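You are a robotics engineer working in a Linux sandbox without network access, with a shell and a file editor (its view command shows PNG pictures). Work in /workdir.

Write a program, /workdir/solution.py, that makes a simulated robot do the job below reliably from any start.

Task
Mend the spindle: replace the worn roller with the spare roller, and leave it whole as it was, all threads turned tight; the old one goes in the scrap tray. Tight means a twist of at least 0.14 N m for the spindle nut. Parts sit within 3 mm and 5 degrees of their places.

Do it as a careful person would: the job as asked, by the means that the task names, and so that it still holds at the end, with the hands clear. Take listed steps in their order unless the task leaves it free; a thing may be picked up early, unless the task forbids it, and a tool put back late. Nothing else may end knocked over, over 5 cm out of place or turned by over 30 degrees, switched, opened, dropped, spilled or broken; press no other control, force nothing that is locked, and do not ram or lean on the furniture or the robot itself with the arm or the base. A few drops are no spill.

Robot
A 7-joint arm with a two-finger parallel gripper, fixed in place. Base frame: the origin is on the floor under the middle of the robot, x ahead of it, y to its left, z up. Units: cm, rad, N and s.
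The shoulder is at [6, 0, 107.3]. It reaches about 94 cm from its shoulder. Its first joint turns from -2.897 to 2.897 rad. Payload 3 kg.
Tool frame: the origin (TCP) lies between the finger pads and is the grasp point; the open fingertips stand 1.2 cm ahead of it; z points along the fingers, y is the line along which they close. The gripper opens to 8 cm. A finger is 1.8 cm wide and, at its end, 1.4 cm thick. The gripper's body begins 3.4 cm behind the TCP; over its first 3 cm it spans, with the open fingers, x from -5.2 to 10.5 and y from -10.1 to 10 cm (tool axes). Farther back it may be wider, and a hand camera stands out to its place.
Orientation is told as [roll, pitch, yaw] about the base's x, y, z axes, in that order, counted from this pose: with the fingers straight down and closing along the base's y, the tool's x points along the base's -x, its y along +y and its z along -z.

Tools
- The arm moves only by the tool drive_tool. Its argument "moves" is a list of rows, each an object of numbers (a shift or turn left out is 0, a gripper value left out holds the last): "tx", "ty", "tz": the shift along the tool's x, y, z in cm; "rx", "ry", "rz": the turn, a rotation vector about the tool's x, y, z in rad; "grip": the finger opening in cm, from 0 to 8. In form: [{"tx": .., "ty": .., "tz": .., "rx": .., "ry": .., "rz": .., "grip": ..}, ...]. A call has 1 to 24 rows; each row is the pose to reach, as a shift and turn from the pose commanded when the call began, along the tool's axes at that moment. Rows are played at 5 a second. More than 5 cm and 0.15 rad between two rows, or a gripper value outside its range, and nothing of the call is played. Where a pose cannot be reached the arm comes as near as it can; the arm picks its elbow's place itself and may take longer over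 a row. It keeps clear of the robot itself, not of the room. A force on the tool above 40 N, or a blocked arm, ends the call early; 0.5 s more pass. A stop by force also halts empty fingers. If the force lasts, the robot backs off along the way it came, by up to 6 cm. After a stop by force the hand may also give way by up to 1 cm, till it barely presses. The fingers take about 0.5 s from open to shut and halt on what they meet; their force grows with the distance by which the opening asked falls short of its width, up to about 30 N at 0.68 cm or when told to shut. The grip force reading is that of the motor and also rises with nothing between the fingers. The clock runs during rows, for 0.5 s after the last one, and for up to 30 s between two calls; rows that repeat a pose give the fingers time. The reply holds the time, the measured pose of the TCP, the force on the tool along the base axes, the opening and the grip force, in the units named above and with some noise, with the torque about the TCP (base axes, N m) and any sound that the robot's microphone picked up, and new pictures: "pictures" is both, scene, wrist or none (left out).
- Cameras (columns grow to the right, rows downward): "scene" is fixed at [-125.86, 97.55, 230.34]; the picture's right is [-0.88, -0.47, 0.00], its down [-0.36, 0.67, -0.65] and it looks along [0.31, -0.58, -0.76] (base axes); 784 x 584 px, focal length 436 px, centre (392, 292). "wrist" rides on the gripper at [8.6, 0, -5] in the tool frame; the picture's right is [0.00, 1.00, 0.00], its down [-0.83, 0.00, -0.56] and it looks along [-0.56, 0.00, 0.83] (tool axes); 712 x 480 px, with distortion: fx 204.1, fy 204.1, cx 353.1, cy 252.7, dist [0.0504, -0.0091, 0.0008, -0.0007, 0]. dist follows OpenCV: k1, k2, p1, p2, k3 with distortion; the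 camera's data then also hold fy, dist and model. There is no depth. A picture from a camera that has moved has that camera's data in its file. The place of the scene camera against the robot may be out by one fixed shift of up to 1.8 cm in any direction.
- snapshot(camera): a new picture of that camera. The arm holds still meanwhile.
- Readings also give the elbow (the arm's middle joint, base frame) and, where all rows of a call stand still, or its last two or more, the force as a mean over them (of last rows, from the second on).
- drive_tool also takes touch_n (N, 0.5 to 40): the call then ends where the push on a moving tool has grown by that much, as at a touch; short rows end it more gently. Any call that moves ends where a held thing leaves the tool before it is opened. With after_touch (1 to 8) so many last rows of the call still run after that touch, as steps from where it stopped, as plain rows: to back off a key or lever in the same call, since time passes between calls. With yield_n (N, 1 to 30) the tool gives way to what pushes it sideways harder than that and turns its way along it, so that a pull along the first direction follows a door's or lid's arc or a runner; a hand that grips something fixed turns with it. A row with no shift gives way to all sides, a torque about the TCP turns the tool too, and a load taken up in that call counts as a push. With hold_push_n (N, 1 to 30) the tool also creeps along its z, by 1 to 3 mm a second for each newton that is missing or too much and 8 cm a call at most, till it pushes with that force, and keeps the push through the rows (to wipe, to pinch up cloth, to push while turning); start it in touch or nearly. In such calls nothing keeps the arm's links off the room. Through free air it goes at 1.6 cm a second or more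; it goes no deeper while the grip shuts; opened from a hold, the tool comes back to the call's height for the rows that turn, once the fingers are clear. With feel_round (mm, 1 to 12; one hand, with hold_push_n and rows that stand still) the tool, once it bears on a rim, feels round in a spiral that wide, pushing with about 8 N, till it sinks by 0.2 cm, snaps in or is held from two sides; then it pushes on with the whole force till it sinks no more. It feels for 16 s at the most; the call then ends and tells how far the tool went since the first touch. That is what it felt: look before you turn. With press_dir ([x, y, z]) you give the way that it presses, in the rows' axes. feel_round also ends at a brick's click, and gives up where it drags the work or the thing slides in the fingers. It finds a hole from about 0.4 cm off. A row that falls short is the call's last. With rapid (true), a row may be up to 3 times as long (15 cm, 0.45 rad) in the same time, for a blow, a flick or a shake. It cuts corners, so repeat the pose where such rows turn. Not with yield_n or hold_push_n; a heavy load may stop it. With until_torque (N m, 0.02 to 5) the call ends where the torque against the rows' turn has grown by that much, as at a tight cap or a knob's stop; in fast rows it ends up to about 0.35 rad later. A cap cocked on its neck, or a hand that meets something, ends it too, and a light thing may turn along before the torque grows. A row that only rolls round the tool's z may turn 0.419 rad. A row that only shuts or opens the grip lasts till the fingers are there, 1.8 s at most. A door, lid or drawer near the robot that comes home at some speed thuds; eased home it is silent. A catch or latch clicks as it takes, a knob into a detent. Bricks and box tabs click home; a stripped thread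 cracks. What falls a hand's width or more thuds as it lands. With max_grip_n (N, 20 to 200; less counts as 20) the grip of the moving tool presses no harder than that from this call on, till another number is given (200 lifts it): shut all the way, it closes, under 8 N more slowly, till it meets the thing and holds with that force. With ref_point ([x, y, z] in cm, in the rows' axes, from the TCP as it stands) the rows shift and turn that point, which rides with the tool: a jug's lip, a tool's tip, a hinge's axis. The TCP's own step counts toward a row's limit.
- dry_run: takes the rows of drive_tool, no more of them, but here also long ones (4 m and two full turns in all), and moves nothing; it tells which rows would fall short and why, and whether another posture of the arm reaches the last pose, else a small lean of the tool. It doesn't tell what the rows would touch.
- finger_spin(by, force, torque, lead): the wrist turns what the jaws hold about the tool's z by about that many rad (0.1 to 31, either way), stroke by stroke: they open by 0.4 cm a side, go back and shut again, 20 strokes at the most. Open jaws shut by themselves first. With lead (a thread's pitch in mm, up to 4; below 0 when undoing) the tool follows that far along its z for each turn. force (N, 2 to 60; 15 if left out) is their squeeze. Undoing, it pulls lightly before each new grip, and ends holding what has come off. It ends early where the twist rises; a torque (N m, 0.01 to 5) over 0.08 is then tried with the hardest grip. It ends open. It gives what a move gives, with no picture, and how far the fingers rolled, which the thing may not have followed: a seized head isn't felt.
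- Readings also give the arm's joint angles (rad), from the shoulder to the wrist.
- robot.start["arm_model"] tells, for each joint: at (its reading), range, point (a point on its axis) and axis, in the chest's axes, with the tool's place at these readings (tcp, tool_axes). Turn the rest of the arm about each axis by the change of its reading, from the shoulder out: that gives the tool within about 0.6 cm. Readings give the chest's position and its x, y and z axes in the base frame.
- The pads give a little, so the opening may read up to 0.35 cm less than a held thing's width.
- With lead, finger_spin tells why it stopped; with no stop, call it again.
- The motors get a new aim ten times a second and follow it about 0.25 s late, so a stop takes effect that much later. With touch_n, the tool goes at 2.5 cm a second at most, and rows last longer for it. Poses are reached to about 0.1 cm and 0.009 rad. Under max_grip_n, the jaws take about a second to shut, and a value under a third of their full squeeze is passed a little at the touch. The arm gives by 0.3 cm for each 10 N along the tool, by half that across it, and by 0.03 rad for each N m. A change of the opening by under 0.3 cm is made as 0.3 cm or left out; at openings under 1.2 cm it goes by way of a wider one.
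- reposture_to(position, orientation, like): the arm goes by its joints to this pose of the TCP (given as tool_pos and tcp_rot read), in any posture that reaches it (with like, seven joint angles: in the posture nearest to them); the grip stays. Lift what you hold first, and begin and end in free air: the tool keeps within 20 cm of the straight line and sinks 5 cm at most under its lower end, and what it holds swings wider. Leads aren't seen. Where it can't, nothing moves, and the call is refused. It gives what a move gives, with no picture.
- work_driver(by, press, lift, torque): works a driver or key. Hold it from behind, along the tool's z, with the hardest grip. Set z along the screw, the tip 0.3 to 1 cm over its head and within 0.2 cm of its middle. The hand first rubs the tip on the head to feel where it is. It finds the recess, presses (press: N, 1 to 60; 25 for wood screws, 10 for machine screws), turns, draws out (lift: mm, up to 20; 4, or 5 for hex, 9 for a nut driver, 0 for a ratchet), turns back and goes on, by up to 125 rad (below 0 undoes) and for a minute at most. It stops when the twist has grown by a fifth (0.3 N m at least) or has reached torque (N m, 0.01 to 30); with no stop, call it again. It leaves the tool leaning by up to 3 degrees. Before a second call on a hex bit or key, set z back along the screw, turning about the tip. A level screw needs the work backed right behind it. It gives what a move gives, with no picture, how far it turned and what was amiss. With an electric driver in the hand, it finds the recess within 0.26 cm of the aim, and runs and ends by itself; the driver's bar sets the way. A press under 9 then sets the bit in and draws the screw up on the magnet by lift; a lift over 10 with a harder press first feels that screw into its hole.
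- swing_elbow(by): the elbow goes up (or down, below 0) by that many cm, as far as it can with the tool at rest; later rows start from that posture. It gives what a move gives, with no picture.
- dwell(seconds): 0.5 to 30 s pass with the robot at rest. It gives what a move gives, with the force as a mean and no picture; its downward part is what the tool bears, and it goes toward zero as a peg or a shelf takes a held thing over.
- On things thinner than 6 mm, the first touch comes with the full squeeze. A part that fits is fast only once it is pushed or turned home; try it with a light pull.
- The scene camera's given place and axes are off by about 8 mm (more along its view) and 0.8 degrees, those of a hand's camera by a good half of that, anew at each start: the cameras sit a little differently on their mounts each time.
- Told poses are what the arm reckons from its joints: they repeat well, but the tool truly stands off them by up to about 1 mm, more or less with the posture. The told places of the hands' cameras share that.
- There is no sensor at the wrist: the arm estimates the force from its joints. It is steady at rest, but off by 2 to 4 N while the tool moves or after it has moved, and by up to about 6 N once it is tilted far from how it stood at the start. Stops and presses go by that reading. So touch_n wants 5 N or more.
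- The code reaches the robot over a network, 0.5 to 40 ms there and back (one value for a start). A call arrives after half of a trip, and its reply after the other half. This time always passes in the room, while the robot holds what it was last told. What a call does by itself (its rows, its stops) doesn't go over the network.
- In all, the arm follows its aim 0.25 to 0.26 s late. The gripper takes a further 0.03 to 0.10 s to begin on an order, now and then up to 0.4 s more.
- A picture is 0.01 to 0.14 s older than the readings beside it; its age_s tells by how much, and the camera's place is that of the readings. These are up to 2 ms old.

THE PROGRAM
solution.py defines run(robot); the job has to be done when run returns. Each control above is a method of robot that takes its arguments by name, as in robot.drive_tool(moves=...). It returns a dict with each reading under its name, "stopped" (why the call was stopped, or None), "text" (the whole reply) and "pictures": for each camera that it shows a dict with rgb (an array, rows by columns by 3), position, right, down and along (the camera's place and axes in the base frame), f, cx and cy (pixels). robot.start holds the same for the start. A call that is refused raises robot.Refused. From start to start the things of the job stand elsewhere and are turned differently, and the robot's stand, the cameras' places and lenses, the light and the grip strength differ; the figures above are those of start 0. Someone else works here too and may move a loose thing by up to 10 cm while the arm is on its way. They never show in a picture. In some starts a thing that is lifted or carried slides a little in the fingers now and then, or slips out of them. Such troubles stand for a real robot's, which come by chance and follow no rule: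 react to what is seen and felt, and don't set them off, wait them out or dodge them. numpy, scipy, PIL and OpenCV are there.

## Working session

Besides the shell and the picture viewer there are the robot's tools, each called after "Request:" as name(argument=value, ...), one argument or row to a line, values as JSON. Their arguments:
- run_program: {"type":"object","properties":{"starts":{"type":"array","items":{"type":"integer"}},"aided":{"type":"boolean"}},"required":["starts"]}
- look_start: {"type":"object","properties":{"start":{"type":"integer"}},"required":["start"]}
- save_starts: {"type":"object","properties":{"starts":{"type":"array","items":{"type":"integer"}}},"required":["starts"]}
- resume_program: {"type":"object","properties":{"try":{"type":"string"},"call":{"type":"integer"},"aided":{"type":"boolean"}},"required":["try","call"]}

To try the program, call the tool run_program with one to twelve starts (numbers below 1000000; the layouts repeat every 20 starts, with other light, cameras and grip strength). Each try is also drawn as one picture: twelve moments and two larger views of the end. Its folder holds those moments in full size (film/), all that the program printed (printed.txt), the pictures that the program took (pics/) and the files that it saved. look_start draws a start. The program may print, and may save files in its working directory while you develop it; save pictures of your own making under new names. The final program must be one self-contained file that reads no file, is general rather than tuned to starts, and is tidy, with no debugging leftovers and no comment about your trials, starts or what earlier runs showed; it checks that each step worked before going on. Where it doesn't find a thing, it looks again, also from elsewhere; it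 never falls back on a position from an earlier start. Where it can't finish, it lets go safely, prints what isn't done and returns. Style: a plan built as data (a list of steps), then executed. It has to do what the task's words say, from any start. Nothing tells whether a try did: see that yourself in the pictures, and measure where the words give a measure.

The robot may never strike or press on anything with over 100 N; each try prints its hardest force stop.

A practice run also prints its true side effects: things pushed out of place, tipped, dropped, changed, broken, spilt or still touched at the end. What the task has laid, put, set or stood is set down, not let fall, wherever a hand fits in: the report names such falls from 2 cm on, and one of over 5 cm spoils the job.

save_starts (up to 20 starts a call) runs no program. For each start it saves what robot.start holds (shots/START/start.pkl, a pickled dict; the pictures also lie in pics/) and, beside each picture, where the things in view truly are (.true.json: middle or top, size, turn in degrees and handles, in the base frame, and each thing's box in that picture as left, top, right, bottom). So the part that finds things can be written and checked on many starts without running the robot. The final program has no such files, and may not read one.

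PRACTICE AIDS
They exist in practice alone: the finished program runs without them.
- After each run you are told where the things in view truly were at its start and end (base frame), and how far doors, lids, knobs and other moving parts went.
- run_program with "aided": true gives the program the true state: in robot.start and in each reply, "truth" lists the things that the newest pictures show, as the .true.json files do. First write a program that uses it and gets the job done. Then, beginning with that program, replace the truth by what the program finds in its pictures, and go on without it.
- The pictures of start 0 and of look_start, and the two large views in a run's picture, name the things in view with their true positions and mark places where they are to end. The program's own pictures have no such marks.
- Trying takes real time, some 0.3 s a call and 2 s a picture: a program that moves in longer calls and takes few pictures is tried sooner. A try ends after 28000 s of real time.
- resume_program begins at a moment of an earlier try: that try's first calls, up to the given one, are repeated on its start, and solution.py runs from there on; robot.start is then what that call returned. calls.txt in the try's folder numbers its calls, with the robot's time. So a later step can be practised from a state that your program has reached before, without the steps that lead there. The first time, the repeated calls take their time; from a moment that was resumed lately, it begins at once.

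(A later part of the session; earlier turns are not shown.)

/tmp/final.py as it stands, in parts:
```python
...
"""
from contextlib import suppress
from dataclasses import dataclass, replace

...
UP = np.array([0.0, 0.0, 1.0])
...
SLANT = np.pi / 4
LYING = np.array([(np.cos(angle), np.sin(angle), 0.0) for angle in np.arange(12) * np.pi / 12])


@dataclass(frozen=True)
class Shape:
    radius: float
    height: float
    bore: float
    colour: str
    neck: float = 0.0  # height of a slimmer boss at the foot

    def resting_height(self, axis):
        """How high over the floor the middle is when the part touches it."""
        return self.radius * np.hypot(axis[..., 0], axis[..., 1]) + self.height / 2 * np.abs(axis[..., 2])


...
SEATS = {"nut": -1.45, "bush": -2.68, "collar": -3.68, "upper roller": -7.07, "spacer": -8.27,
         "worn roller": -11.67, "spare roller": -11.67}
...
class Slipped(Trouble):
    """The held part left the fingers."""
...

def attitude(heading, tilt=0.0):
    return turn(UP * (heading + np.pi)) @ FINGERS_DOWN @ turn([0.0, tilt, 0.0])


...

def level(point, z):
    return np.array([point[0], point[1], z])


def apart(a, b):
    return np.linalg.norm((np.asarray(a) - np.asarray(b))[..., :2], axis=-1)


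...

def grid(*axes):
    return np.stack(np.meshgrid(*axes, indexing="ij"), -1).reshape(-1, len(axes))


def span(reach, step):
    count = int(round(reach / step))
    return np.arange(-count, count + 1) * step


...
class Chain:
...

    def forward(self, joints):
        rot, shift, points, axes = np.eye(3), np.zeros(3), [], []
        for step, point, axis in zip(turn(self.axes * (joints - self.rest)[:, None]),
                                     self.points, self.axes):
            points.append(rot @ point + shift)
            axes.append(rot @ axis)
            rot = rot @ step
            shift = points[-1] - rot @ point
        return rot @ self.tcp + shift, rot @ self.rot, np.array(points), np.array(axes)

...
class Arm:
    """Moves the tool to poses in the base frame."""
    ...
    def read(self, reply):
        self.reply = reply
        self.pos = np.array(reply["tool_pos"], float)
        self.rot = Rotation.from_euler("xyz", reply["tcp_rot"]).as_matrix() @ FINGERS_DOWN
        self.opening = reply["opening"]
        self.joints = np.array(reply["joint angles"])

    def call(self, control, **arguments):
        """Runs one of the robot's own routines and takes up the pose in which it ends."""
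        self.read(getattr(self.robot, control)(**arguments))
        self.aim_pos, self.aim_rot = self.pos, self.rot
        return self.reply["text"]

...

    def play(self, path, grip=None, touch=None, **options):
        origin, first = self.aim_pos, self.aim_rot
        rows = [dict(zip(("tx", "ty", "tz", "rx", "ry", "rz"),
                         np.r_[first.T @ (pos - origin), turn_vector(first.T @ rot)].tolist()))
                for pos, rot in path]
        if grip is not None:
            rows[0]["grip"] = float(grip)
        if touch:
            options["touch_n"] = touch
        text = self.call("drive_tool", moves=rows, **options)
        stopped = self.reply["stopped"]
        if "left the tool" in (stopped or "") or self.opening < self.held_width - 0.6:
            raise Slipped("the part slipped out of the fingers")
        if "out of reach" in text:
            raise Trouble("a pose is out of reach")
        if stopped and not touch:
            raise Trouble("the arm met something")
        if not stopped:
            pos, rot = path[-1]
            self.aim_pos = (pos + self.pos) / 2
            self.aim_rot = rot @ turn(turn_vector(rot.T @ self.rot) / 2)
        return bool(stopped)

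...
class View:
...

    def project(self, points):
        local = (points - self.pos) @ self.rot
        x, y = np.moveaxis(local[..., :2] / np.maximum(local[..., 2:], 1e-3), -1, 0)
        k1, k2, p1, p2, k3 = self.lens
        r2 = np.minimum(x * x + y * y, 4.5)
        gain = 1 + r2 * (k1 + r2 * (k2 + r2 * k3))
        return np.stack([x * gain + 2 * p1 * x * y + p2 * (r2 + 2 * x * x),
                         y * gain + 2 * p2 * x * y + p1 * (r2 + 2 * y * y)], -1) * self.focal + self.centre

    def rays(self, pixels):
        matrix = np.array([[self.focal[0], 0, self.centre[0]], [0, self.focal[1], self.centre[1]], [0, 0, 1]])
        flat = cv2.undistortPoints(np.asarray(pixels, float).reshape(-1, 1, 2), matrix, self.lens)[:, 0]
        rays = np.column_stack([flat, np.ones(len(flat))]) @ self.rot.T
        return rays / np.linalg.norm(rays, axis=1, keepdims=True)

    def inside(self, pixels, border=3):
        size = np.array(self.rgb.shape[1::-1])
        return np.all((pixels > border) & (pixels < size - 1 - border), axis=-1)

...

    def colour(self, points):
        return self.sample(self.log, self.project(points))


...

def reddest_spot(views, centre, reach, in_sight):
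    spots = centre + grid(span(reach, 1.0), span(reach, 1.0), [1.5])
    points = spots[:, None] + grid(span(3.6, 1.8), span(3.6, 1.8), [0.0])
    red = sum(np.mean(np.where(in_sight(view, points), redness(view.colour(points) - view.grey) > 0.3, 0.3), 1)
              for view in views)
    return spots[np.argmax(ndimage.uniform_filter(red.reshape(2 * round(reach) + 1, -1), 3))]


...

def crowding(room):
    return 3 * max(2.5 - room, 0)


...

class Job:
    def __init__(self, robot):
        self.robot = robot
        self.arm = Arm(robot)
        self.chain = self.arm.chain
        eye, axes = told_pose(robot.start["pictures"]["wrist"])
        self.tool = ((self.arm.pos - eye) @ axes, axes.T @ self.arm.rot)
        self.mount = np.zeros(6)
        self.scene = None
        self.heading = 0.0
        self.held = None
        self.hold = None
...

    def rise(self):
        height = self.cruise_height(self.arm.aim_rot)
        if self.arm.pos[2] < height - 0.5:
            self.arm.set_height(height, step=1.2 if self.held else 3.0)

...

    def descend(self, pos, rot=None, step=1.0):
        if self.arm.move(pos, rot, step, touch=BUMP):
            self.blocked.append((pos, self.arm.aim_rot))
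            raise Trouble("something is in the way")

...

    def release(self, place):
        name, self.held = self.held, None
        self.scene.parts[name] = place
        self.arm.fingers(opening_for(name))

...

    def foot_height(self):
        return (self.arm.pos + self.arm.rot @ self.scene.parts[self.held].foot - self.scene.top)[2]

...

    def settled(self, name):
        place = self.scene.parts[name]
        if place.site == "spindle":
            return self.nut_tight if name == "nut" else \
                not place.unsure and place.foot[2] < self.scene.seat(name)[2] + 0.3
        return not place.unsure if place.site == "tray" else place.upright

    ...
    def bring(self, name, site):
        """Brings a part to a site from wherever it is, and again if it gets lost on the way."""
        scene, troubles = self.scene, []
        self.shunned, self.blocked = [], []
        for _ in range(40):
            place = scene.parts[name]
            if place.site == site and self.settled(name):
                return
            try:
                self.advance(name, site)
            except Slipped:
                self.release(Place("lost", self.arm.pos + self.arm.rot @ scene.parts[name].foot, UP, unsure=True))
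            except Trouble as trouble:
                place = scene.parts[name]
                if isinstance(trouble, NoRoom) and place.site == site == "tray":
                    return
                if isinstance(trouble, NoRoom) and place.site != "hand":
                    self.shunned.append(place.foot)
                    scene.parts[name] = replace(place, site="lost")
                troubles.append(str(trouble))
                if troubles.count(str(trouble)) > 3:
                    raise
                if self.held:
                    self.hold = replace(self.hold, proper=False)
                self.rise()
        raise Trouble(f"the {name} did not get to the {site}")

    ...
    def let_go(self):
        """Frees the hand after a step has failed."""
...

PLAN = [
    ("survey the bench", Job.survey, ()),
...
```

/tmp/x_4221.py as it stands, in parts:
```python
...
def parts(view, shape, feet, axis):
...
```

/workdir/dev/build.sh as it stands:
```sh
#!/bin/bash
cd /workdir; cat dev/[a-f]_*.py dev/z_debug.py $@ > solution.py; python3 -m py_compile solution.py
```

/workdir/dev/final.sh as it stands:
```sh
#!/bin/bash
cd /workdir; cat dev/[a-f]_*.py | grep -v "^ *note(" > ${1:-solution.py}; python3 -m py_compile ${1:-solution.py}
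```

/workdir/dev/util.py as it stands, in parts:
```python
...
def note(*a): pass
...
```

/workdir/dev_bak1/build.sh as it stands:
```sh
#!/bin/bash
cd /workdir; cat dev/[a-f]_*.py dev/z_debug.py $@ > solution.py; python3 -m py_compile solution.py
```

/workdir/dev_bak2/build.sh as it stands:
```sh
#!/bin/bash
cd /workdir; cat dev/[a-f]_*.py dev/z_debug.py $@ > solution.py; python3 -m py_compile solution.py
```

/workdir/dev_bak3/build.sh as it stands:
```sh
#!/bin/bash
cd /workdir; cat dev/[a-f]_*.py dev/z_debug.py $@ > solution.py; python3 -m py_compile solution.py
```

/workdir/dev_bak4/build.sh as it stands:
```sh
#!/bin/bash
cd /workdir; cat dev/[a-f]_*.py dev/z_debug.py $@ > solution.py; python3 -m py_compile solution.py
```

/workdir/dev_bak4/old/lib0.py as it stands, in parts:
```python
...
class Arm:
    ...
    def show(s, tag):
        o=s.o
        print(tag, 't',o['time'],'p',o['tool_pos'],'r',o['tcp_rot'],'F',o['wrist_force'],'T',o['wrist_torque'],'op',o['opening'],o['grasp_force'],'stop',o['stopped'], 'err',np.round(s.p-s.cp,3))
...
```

```bash
cd /workdir; python3 - <<'EOF'
def edit(p,pairs):
    s=open(p).read()
    for a,b in pairs:
        assert s.count(a)==1,(p,a,s.count(a)); s=s.replace(a,b)
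    open(p,'w').write(s)
def doc(sig,text,ind=4): return (sig+'\n',sig+'\n'+' '*ind+'"""'+text+'"""\n')

edit('dev/a_core.py',[
('''from contextlib import suppress
''','''from collections import namedtuple
from contextlib import suppress
'''),
('''LYING = np.array([(np.cos(angle), np.sin(angle), 0.0) for angle in np.arange(12) * np.pi / 12])
''','''# Level directions in which the axis of a fallen part is tried.
LYING = np.array([(np.cos(angle), np.sin(angle), 0.0) for angle in np.arange(12) * np.pi / 12])
'''),
('''class Shape:
''','''class Shape:
    """A round part with a bore."""
'''),
doc('def attitude(heading, tilt=0.0):',"The tool's axes, as columns, for a heading and a tilt."),
doc('def level(point, z):',"The point at height z over or under another."),
doc('def apart(a, b):',"The distance seen from above."),
doc('def grid(*axes):',"All combinations of these coordinates, one to a row."),
doc('def span(reach, step):',"Evenly spaced values from -reach to reach."),
doc('    def forward(self, joints):',"The tool's place and axes, and a point and the direction of each joint's axis.",8),
doc('    def play(self, path, grip=None, touch=None, **options):',"Drives through a list of poses in one call. Tells whether a touch ended it.",8),
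('def play(self, path, grip=None, touch=None, **options):','def play(self, path, grip=None, touch=None):'),
('''        if touch:
            options["touch_n"] = touch
''','''        options = {"touch_n": touch} if touch else {}
'''),
])
edit('dev/b_view.py',[
doc('    def project(self, points):',"The pixels at which points of the base frame show.",8),
doc('    def colour(self, points):',"The logarithms of red, green and blue where these points show.",8),
])
s=open('dev/b_view.py').read(); a=s.index('    def rays(self'); b=s.index('    def inside(self')
import re,glob
print('rays used:',[ (f,l) for f in glob.glob('dev/[a-f]_*.py') for l in open(f) if '.rays(' in l])
open('dev/b_view.py','w').write(s[:a]+s[b:])
edit('dev/d_find.py',[
doc('def reddest_spot(views, centre, reach, in_sight):',"The point near `centre` that has the most red round it."),
])
edit('dev/f_job.py',[
('''class Job:
''','''class Job:
    """The robot's skills at this bench, and what it knows while it works."""

'''),
('''def crowding(room):
''','''def crowding(room):
    """The cost of a pose that leaves this much room round the hand."""
'''),
doc('    def rise(self):',"Goes straight up till the hand and its load are clear of the spindle's top.",8),
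doc('    def descend(self, pos, rot=None, step=1.0):',"Makes a move that ends at the first unexpected touch.",8),
doc('    def release(self, place):',"Opens the fingers; the part is at `place` from then on.",8),
doc('    def foot_height(self):',"The held part's height, counted from the top of the tight nut.",8),
doc('    def settled(self, name):',"Whether a part rests as it should at its present site.",8),
('''                    self.hold = replace(self.hold, proper=False)
                self.rise()
''','''                    self.hold = replace(self.hold, proper=False)
'''),
])
s=open('dev/f_job.py').read()
a=s.index('PLAN = [')
s=s[:a]+'''Step = namedtuple("Step", "words action arguments", defaults=[()])

PLAN = [
    Step("survey the bench", Job.survey),
    Step("find the tray and the spare roller", Job.find_things),
    Step("unscrew the nut", Job.bring, ("nut", "bench")),
    Step("take off the bush", Job.bring, ("bush", "bench")),
    Step("take off the collar", Job.bring, ("collar", "bench")),
    Step("take off the upper roller", Job.bring, ("upper roller", "bench")),
    Step("take off the spacer", Job.bring, ("spacer", "bench")),
    Step("put the worn roller in the tray", Job.bring, ("worn roller", "tray")),
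    Step("fit the spare roller", Job.bring, ("spare roller", "spindle")),
    Step("put back the spacer", Job.bring, ("spacer", "spindle")),
    Step("put back the upper roller", Job.bring, ("upper roller", "spindle")),
    Step("put back the collar", Job.bring, ("collar", "spindle")),
    Step("put back the bush", Job.bring, ("bush", "spindle")),
    Step("screw the nut tight", Job.bring, ("nut", "spindle")),
    Step("check the tray", Job.check_tray),
    Step("take the hand away", Job.withdraw),
]


def run(robot):
    job = Job(robot)
    for index, step in enumerate(PLAN):
        try:
            step.action(job, *step.arguments)
        except (Trouble, robot.Refused) as trouble:
            job.let_go()
            print(f"Stopped: {trouble}. Not done:", "; ".join(left.words for left in PLAN[index:]))
            return
    print("The spindle is mended.")
'''
open('dev/f_job.py','w').write(s)
EOF
dev/final.sh /tmp/final.py; python3 - <<'EOF'
import ast,re,collections
src=open('/tmp/final.py').read(); t=ast.parse(src)
used=collections.Counter([x.attr for x in ast.walk(t) if isinstance(x,ast.Attribute)]+[x.id for x in ast.walk(t) if isinstance(x,ast.Name) and isinstance(x.ctx,ast.Load)])
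for n in ast.walk(t):
    if isinstance(n,(ast.FunctionDef,ast.ClassDef)) and not used[n.name] and not n.name.startswith('__'): print('unused def',n.name)
print([n.name for n in ast.walk(t) if isinstance(n,ast.FunctionDef) and not ast.get_docstring(n)])
print(max(map(len,src.split('\n'))),src.count('\n'))
EOF
```

```text
rays used: []
unused def run
['turn', 'turn_vector', 'heading_of', 'compass', 'told_pose', 'brightness', 'warmth', 'redness', 'opening_for', 'run', '__init__', 'bearing', 'reaches', '__init__', 'read', 'set_height', 'fingers', '__init__', 'set_mount', 'inside', 'sample', 'score', 'score', 'upright', 'flipped', '__init__', 'seat', 'middle', 'loose', 'past_tray', 'before_leaflet', 'site_at', '__init__', 'best', '__init__', 'look', 'withdraw', 'misses', 'score', 'score', 'pose', 'score', 'look_toward']
120 1519
```

```bash
cd /workdir; cat > dev/h_shaft.py <<'EOF'

# ---- development only: forced drops at the shaft
_RNG=np.random.default_rng(); _S=dict(z=None,n={})
_close=Job.close_on
def _cl(self,name,hold):
    _close(self,name,hold)
    up=apart(self.arm.pos,self.scene.top)<2
    _S['z']=None
    if _S['n'].get((name,up),0)<1 and _RNG.random()<0.6:
        _S['z']=_RNG.uniform(max(SEATS[name]+0.8,-3),0.4); _S['key']=(name,up); _S['side']=None
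        if not up and _RNG.random()<0.4: _S['side']=_RNG.uniform(2.0,2.9)
Job.close_on=_cl
_call2=Arm.call
def _c2(self,control,**k):
    job=JOB[0]
    if control=='drive_tool' and job and job.held and self.held_width>0 and _S['z'] is not None:
        rows=k['moves']; up=_S['key'][1]
        for i,r in enumerate(rows):
            p=self.aim_pos+self.aim_rot@np.array([r['tx'],r['ty'],r['tz']])
            foot=p+self.aim_rot@job.scene.parts[job.held].foot-job.scene.top
            if _S['side']: hit=apart(foot,0*UP)<_S['side'] and foot[2]>0
            else: hit=apart(foot,0*UP)<0.3 and (foot[2]>_S['z'] if up else foot[2]<_S['z']) and (job.held!='nut' or foot[2]>-0.2)
            if hit:
                k['moves']=rows[:i+1]; k.pop('touch_n',None)
                _S['n'][_S['key']]=1; _S['z']=None
                _call2(self,control,**k)
                note('FORCED',job.held,up,foot)
                raise Slipped('forced')
    return _call2(self,control,**k)
Arm.call=_c2
EOF
dev/build.sh dev/h_shaft.py
```

```text
(no output)
```

Request:
run_program(
  starts=[503,508,512,514,519],
  aided=true,
)

```text
start 503: the program ran to its end; ended at 1153 s after 513 calls; force stops 0; side effects: none; picture: runs/025_start503/film.png
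truly, at the start (base frame, cm): rubber roller middle [63.8, 35.5, 79.3], turned -45.0 degrees; nylon spacer middle [63.8, 35.5, 81.6], turned -45.0 degrees; spare roller middle [54.4, 42.9, 75.7], turned -141.0 degrees; nylon spacer middle [63.8, 35.5, 86.2], turned -45.0 degrees; rubber roller middle [63.8, 35.5, 88.5], turned -45.0 degrees; steel collar middle [63.8, 35.5, 90.7], turned -45.0 degrees; bronze bush middle [63.8, 35.5, 91.8], turned -45.0 degrees; spindle nut middle [63.8, 35.5, 93.1], turned -45.0 degrees; worn roller middle [63.8, 35.5, 83.9], turned -45.0 degrees; scrap tray top [78.1, 26.9, 74.4], turned -145.0 degrees
truly, at the end (base frame, cm): rubber roller middle [63.8, 35.5, 79.3], turned -45.0 degrees; spare roller middle [63.8, 35.5, 83.9], turned -152.0 degrees; rubber roller middle [63.8, 35.5, 88.5], turned -44.0 degrees; steel collar middle [63.8, 35.5, 90.7], turned -35.0 degrees; bronze bush middle [63.8, 35.5, 91.8], turned -50.0 degrees; spindle nut middle [63.8, 35.5, 93.1], turned -142.0 degrees; worn roller middle [77.8, 26.8, 76.1], turned -21.0 degrees; scrap tray top [78.1, 26.9, 74.4], turned -145.0 degrees; scrap tray middle [78.1, 26.9, 75.5], turned -145.0 degrees; leaflet middle [93.9, 47.3, 87.3], turned -44.0 degrees; diary middle [89.1, 12.0, 74.8], turned -47.0 degrees; planner middle [97.4, 20.4, 74.8], turned -41.0 degrees; jotter middle [80.8, 3.7, 74.8], turned -42.0 degrees
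truly, parts that move: brown mailer left inner wall turns from 90 (shut) to 0 (open) degrees: 0 at the start, 0 to 0 on the way, 0 at the end; brown mailer left wall top turns from 90 (shut) to 0 (open) degrees: 0 at the start, 0 to 0 on the way, 0 at the end; brown mailer left outer wall turns from 90 (shut) to 0 (open) degrees: -0 at the start, -0 to -0 on the way, -0 at the end; brown mailer left front ear turns from 90 (shut) to 0 (open) degrees: -0 at the start, -0 to -0 on the way, -0 at the end; brown mailer left back ear turns from 90 (shut) to 0 (open) degrees: 0 at the start, 0 to 0 on the way, 0 at the end; brown mailer left lid wing turns from 90 (shut) to 0 (open) degrees: 0 at the start, 0 to 0 on the way, 0 at the end
The spindle is mended.

start 508: the program ran to its end; ended at 1586 s after 555 calls; force stops 0; side effects: sp bush on the floor; picture: runs/025_start508/film.png
truly, at the start (base frame, cm): rubber roller middle [49.6, -56.7, 79.3], turned -135.0 degrees; nylon spacer middle [49.6, -56.7, 81.6], turned -135.0 degrees; spare roller middle [25.7, -57.7, 75.7], turned -150.0 degrees; nylon spacer middle [49.6, -56.7, 86.2], turned -135.0 degrees; rubber roller middle [49.6, -56.7, 88.5], turned -135.0 degrees; steel collar middle [49.6, -56.7, 90.7], turned -135.0 degrees; bronze bush middle [49.6, -56.7, 91.8], turned -135.0 degrees; spindle nut middle [49.6, -56.7, 93.1], turned -135.0 degrees; worn roller middle [49.6, -56.7, 83.9], turned -135.0 degrees; scrap tray top [60.2, -46.1, 74.4], turned -135.0 degrees
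truly, at the end (base frame, cm): rubber roller middle [49.6, -56.7, 79.3], turned -135.0 degrees; spare roller middle [49.6, -56.7, 83.9], turned -142.0 degrees; rubber roller middle [49.6, -56.7, 88.5], turned -134.0 degrees; steel collar middle [49.6, -56.7, 90.7], turned -134.0 degrees; bronze bush middle [28.6, -23.9, 0.6], turned -112.0 degrees; spindle nut middle [39.1, -61.2, 74.7], turned 98.0 degrees; worn roller middle [60.3, -45.7, 76.1], turned -110.0 degrees; scrap tray top [60.3, -46.1, 74.4], turned -135.0 degrees; leaflet middle [64.1, -80.6, 87.3], turned -116.0 degrees; planner middle [34.5, -90.4, 74.8], turned -131.0 degrees; diary middle [26.2, -82.0, 74.8], turned -137.0 degrees; jotter middle [17.8, -73.7, 74.8], turned -132.0 degrees; scrap tray middle [60.3, -46.1, 75.5], turned -135.0 degrees
truly, parts that move: brown mailer left inner wall turns from 90 (shut) to 0 (open) degrees: 0 at the start, 0 to 0 on the way, 0 at the end; brown mailer left wall top turns from 90 (shut) to 0 (open) degrees: 0 at the start, 0 to 0 on the way, 0 at the end; brown mailer left outer wall turns from 90 (shut) to 0 (open) degrees: -0 at the start, -0 to -0 on the way, -0 at the end; brown mailer left front ear turns from 90 (shut) to 0 (open) degrees: -0 at the start, -0 to -0 on the way, -0 at the end; brown mailer left back ear turns from 90 (shut) to 0 (open) degrees: 0 at the start, 0 to 0 on the way, 0 at the end
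Stopped: the bush was not found. Not done: put back the bush; screw the nut tight; check the tray; take the hand away

start 512: the program ran to its end; ended at 1180 s after 459 calls; force stops 0; side effects: none; picture: runs/025_start512/film.png
truly, at the start (base frame, cm): rubber roller middle [70.2, 0.0, 79.3], turned -90.0 degrees; spare roller middle [60.7, -14.9, 75.7], turned -131.0 degrees; rubber roller middle [70.2, 0.0, 88.5], turned -90.0 degrees; steel collar middle [70.2, 0.0, 90.7], turned -90.0 degrees; spindle nut middle [70.2, 0.0, 93.1], turned -90.0 degrees; worn roller middle [70.2, 0.0, 83.9], turned -90.0 degrees; scrap tray top [75.8, -10.0, 74.4], turned 33.0 degrees
truly, at the end (base frame, cm): rubber roller middle [70.2, 0.0, 79.3], turned -90.0 degrees; spare roller middle [70.2, 0.0, 83.9], turned -134.0 degrees; rubber roller middle [70.2, 0.0, 88.5], turned -86.0 degrees; steel collar middle [70.2, 0.0, 90.7], turned -97.0 degrees; bronze bush middle [89.4, 18.0, 74.6], turned 79.0 degrees; spindle nut middle [71.6, 12.0, 74.7], turned -148.0 degrees; worn roller middle [75.8, -10.1, 76.1], turned 79.0 degrees; scrap tray top [75.8, -10.0, 74.4], turned 33.0 degrees; scrap tray middle [75.8, -10.0, 75.5], turned 33.0 degrees; jotter middle [59.7, -34.5, 74.8], turned -87.0 degrees; diary middle [71.5, -34.5, 74.8], turned -92.0 degrees
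truly, parts that move: brown mailer left inner wall turns from 90 (shut) to 0 (open) degrees: 0 at the start, 0 to 0 on the way, 0 at the end; brown mailer left wall top turns from 90 (shut) to 0 (open) degrees: 0 at the start, 0 to 0 on the way, 0 at the end; brown mailer left outer wall turns from 90 (shut) to 0 (open) degrees: -0 at the start, -0 to -0 on the way, -0 at the end; brown mailer left front ear turns from 90 (shut) to 0 (open) degrees: -0 at the start, -0 to -0 on the way, -0 at the end; brown mailer left back ear turns from 90 (shut) to 0 (open) degrees: 0 at the start, 0 to 0 on the way, 0 at the end
Stopped: there is no room for the hand at the bush. Not done: put back the bush; screw the nut tight; check the tray; take the hand away

start 514: the program ran to its end; ended at 1103 s after 480 calls; force stops 0; side effects: none; picture: runs/025_start514/film.png
truly, at the start (base frame, cm): rubber roller middle [53.2, 46.1, 79.3], turned -45.0 degrees; spare roller middle [37.4, 41.0, 75.7], turned -55.0 degrees; rubber roller middle [53.2, 46.1, 88.5], turned -45.0 degrees; steel collar middle [53.2, 46.1, 90.7], turned -45.0 degrees; bronze bush middle [53.2, 46.1, 91.8], turned -45.0 degrees; spindle nut middle [53.2, 46.1, 93.1], turned -45.0 degrees; worn roller middle [53.2, 46.1, 83.9], turned -45.0 degrees; scrap tray top [42.6, 56.7, 74.4], turned -45.0 degrees
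truly, at the end (base frame, cm): rubber roller middle [53.2, 46.1, 79.3], turned -45.0 degrees; spare roller middle [53.2, 46.1, 83.9], turned -75.0 degrees; rubber roller middle [53.2, 46.1, 88.5], turned -45.0 degrees; steel collar middle [53.1, 46.1, 90.7], turned -51.0 degrees; bronze bush middle [53.2, 46.1, 91.8], turned -38.0 degrees; spindle nut middle [53.2, 46.1, 93.1], turned 49.0 degrees; worn roller middle [42.3, 56.7, 76.1], turned -19.0 degrees; scrap tray top [42.6, 56.7, 74.4], turned -45.0 degrees; scrap tray middle [42.6, 56.7, 75.5], turned -45.0 degrees; leaflet middle [71.5, 57.9, 87.3], turned -47.0 degrees
truly, parts that move: brown mailer left inner wall turns from 90 (shut) to 0 (open) degrees: 0 at the start, 0 to 0 on the way, 0 at the end; brown mailer left wall top turns from 90 (shut) to 0 (open) degrees: 0 at the start, 0 to 0 on the way, 0 at the end; brown mailer left outer wall turns from 90 (shut) to 0 (open) degrees: -0 at the start, -0 to -0 on the way, -0 at the end; brown mailer left front ear turns from 90 (shut) to 0 (open) degrees: -0 at the start, -0 to -0 on the way, -0 at the end; brown mailer left back ear turns from 90 (shut) to 0 (open) degrees: 0 at the start, 0 to 0 on the way, 0 at the end
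The spindle is mended.

start 519: the program ran to its end; ended at 1126 s after 466 calls; force stops 0; side effects: none; picture: runs/025_start519/film.png
truly, at the start (base frame, cm): rubber roller middle [49.6, 49.6, 79.3], turned -45.0 degrees; spare roller middle [61.1, 35.7, 75.7], turned -34.0 degrees; rubber roller middle [49.6, 49.6, 88.5], turned -45.0 degrees; steel collar middle [49.6, 49.6, 90.7], turned -45.0 degrees; bronze bush middle [49.6, 49.6, 91.8], turned -45.0 degrees; spindle nut middle [49.6, 49.6, 93.1], turned -45.0 degrees; worn roller middle [49.6, 49.6, 83.9], turned -45.0 degrees; scrap tray top [39.0, 60.2, 74.4], turned -45.0 degrees
truly, at the end (base frame, cm): rubber roller middle [49.6, 49.7, 79.3], turned -45.0 degrees; spare roller middle [49.6, 49.7, 83.9], turned -117.0 degrees; rubber roller middle [49.7, 49.7, 88.5], turned -44.0 degrees; steel collar middle [49.6, 49.7, 90.7], turned -46.0 degrees; bronze bush middle [49.6, 49.7, 91.8], turned -44.0 degrees; spindle nut middle [49.6, 49.6, 93.1], turned -44.0 degrees; worn roller middle [38.8, 60.3, 76.1], turned -32.0 degrees; scrap tray top [39.0, 60.3, 74.4], turned -45.0 degrees; scrap tray middle [39.0, 60.3, 75.5], turned -45.0 degrees
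truly, parts that move: brown mailer left inner wall turns from 90 (shut) to 0 (open) degrees: 0 at the start, 0 to 0 on the way, 0 at the end; brown mailer left wall top turns from 90 (shut) to 0 (open) degrees: 0 at the start, 0 to 0 on the way, 0 at the end; brown mailer left outer wall turns from 90 (shut) to 0 (open) degrees: -0 at the start, -0 to -0 on the way, -0 at the end; brown mailer left front ear turns from 90 (shut) to 0 (open) degrees: -0 at the start, -0 to -0 on the way, -0 at the end; brown mailer left back ear turns from 90 (shut) to 0 (open) degrees: 0 at the start, 0 to 0 on the way, 0 at the end
The spindle is mended.
```

```bash
cd /workdir; dev/build.sh; for d in runs/025_*; do echo == $d; grep "FORCED\|TROUBLE\|search\|pinch\|on spindle\|SLIP\|close " $d/notes.txt | grep -v "close .* 0\.[4-8].* \[0.00 0.00 1.00\]" | awk '/FORCED/{f=3} {if(f>0 && $4=="SLIP"){f--;next} if($4=="on" && f<=0) next; f--; print}' | cut -d' ' -f2,4- | cut -c1-100 | head -34; done
```

```text
== runs/025_start503
p13 FORCED nut True [0.00 -0.01 -0.19]
p14 on spindle nut [0.30 0.31 0.61]
p18 FORCED bush True [-0.01 -0.00 -1.78]
p19 on spindle bush [0.44 0.09 0.01]
p29 FORCED spacer True [-0.00 0.00 -0.54]
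p30 on spindle spacer [0.40 0.12 0.20]
p34 FORCED worn roller True [0.00 0.00 -1.50]
p35 on spindle worn roller [0.34 0.12 0.15]
p36 pinch worn roller 3.040
p43 FORCED spare roller False [-0.02 0.01 -1.59]
p44 on spindle spare roller [0.44 -0.08 -0.03]
p45 FORCED spare roller True [0.01 0.02 -2.47]
p46 on spindle spare roller [0.40 -0.07 -0.04]
p50 FORCED spacer False [0.02 0.01 -3.14]
p51 on spindle spacer [0.46 0.11 0.18]
p58 FORCED collar False [-0.04 -0.01 0.26]
p59 on spindle collar [0.39 0.18 0.19]
p60 FORCED collar True [0.00 -0.05 -1.82]
p61 on spindle collar [0.38 0.17 0.19]
p68 FORCED nut False [-1.33 -1.14 1.40]
p69 on spindle nut [-0.01 -0.01 0.01]
p70 pinch nut 0.730
p73 search nut 0.653 [57.56 29.58 73.97] [0.00 0.00 1.00]
== runs/025_start508
p14 FORCED nut True [0.03 0.09 -0.09]
p15 on spindle nut [0.31 0.31 0.62]
p19 FORCED bush True [-0.02 0.01 -0.87]
p20 on spindle bush [0.43 -0.01 0.16]
p24 FORCED collar True [-0.02 0.01 -1.38]
p25 on spindle collar [0.44 0.14 0.21]
p29 FORCED upper roller True [-0.02 0.00 0.41]
p30 on spindle upper roller [0.50 -0.08 -0.04]
p43 FORCED spare roller False [0.01 0.01 -2.67]
p44 on spindle spare roller [0.39 -0.07 -0.03]
p45 FORCED spare roller True [0.00 0.01 -1.99]
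p46 on spindle spare roller [0.39 -0.08 -0.03]
p50 FORCED spacer False [-0.02 0.04 -2.68]
p51 on spindle spacer [0.54 0.12 0.21]
p55 FORCED upper roller False [-0.01 -0.01 0.26]
p56 on spindle upper roller [0.43 -0.07 -0.05]
p60 FORCED collar False [-0.01 -0.00 -0.69]
p61 on spindle collar [0.41 0.17 0.19]
p65 FORCED bush False [-1.35 1.11 1.40]
p66 on spindle bush [-0.00 -0.04 0.20]
p67 pinch bush 0.980
p70 search bush 0.174 [61.62 -39.51 75.32] [-0.87 0.50 0.00]
p71 search bush 0.081 [61.53 -39.40 75.32] [-0.97 0.26 0.00]
p72 search bush 0.088 [38.14 -60.93 74.92] [-0.87 0.50 0.00]
p73 search bush 0.099 [54.23 -47.16 75.32] [0.50 0.87 0.00]
p74 search bush 0.099 [54.23 -47.16 75.32] [0.50 0.87 0.00]
p75 search bush 0.147 [39.51 -61.39 74.92] [1.00 0.00 0.00]
p76 search bush 0.161 [40.75 -61.44 74.92] [-0.97 0.26 0.00]
p77 search bush 0.156 [40.57 -61.15 74.92] [-0.97 0.26 0.00]
p78 search bush 0.111 [39.52 -60.71 74.92] [1.00 0.00 0.00]
p79 search bush 0.171 [39.30 -63.05 74.92] [-0.26 0.97 0.00]
p79 TROUBLE bush the bush was not found
p81 pinch bush 0.990
p84 search bush 0.100 [59.52 -52.26 75.32] [0.71 0.71 0.00]
== runs/025_start512
p14 FORCED nut True [-0.02 0.01 0.04]
p15 on spindle nut [0.35 0.35 0.72]
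p25 SLIP upper roller [70.22 -0.02 92.13]
p27 FORCED upper roller True [0.00 -0.01 -2.08]
p28 on spindle upper roller [0.60 -0.06 -0.04]
p47 FORCED upper roller False [0.03 0.01 -3.10]
p48 on spindle upper roller [0.54 -0.09 -0.04]
p52 FORCED collar False [-0.01 0.01 -0.61]
p53 on spindle collar [0.44 0.15 0.19]
p54 SLIP collar [70.20 0.03 93.22]
p59 FORCED bush False [-0.86 1.53 1.40]
p60 on spindle bush [-0.02 -0.06 -0.00]
p61 pinch bush 0.980
p64 search bush 0.247 [81.84 -11.93 75.43] [0.71 0.71 0.00]
p65 search bush 0.133 [69.96 -10.06 75.43] [-0.50 0.87 0.00]
p66 search bush 0.092 [73.87 -16.24 75.43] [1.00 0.00 0.00]
p66 TROUBLE bush there is no room for the hand at the bush
p69 search bush 0.162 [74.43 -16.29 75.43] [-0.71 0.71 0.00]
p70 search bush 0.162 [74.43 -16.29 75.43] [-0.71 0.71 0.00]
p71 search bush 0.077 [76.23 -8.46 75.43] [0.50 0.87 0.00]
p72 search bush 0.113 [74.76 -17.24 75.43] [-0.26 0.97 0.00]
p73 search bush 0.270 [89.44 17.61 75.03] [-0.97 0.26 0.00]
p73 TROUBLE bush there is no room for the hand at the bush
p76 search bush 0.108 [71.52 10.36 75.03] [-0.71 0.71 0.00]
p77 search bush 0.153 [70.34 10.77 75.03] [0.71 0.71 0.00]
p78 search bush 0.144 [70.50 10.60 75.03] [0.71 0.71 0.00]
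p79 search bush 0.085 [70.65 10.43 75.03] [0.50 0.87 0.00]
p80 search bush 0.155 [74.24 -16.68 75.43] [0.87 0.50 0.00]
p81 search bush 0.178 [70.42 10.83 75.03] [0.87 0.50 0.00]
p82 search bush 0.178 [70.42 10.83 75.03] [0.87 0.50 0.00]
p83 search bush 0.136 [89.02 17.83 74.13] [0.00 0.00 1.00]
p84 search bush -0.006 [69.31 -8.87 74.53] [0.00 0.00 1.00]
p85 search bush 0.025 [76.73 -7.90 75.43] [-0.26 0.97 0.00]
p85 TROUBLE bush the bush was not found
== runs/025_start514
p13 FORCED nut True [0.03 -0.01 0.10]
p14 on spindle nut [0.29 0.29 0.58]
p18 FORCED bush True [-0.00 0.01 -1.32]
p19 on spindle bush [0.44 0.01 0.01]
p29 FORCED spacer True [0.00 0.01 -0.05]
p30 on spindle spacer [0.41 0.14 0.18]
p34 FORCED worn roller True [-0.01 -0.01 -0.53]
p35 on spindle worn roller [0.31 0.11 0.15]
p36 pinch worn roller 3.120
p43 close spare roller -0.056 [-0.98 1.19 0.00] [0.00 0.00 1.00]
p46 search spare roller 0.631 [36.10 49.85 73.91] [0.00 0.00 1.00]
p48 FORCED spare roller False [-0.01 -0.05 -1.61]
p49 on spindle spare roller [0.40 -0.10 -0.03]
p50 FORCED spare roller True [-0.00 0.02 -0.05]
p51 on spindle spare roller [0.40 -0.08 -0.03]
p55 FORCED spacer False [0.02 -0.04 -0.43]
p56 on spindle spacer [0.48 0.15 0.18]
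p66 FORCED bush False [0.01 -0.00 -1.44]
p67 on spindle bush [0.46 -0.02 0.01]
== runs/025_start519
p22 FORCED upper roller True [-0.01 -0.00 -2.58]
p23 on spindle upper roller [0.44 -0.04 -0.06]
p30 FORCED worn roller True [-0.01 0.00 -1.02]
p31 on spindle worn roller [0.32 0.17 0.15]
p32 pinch worn roller 3.120
p39 FORCED spare roller False [1.15 -1.40 1.41]
p40 on spindle spare roller [-0.08 -0.01 -0.05]
p41 pinch spare roller 0.990
p44 search spare roller 0.372 [44.46 42.37 75.60] [0.00 1.00 0.00]
p46 close spare roller 0.611 [0.05 3.68 0.09] [-0.06 -1.00 -0.03]
p56 FORCED upper roller False [0.01 -0.06 -2.64]
p57 on spindle upper roller [0.42 -0.02 -0.06]
p63 pinch collar 2.420
```

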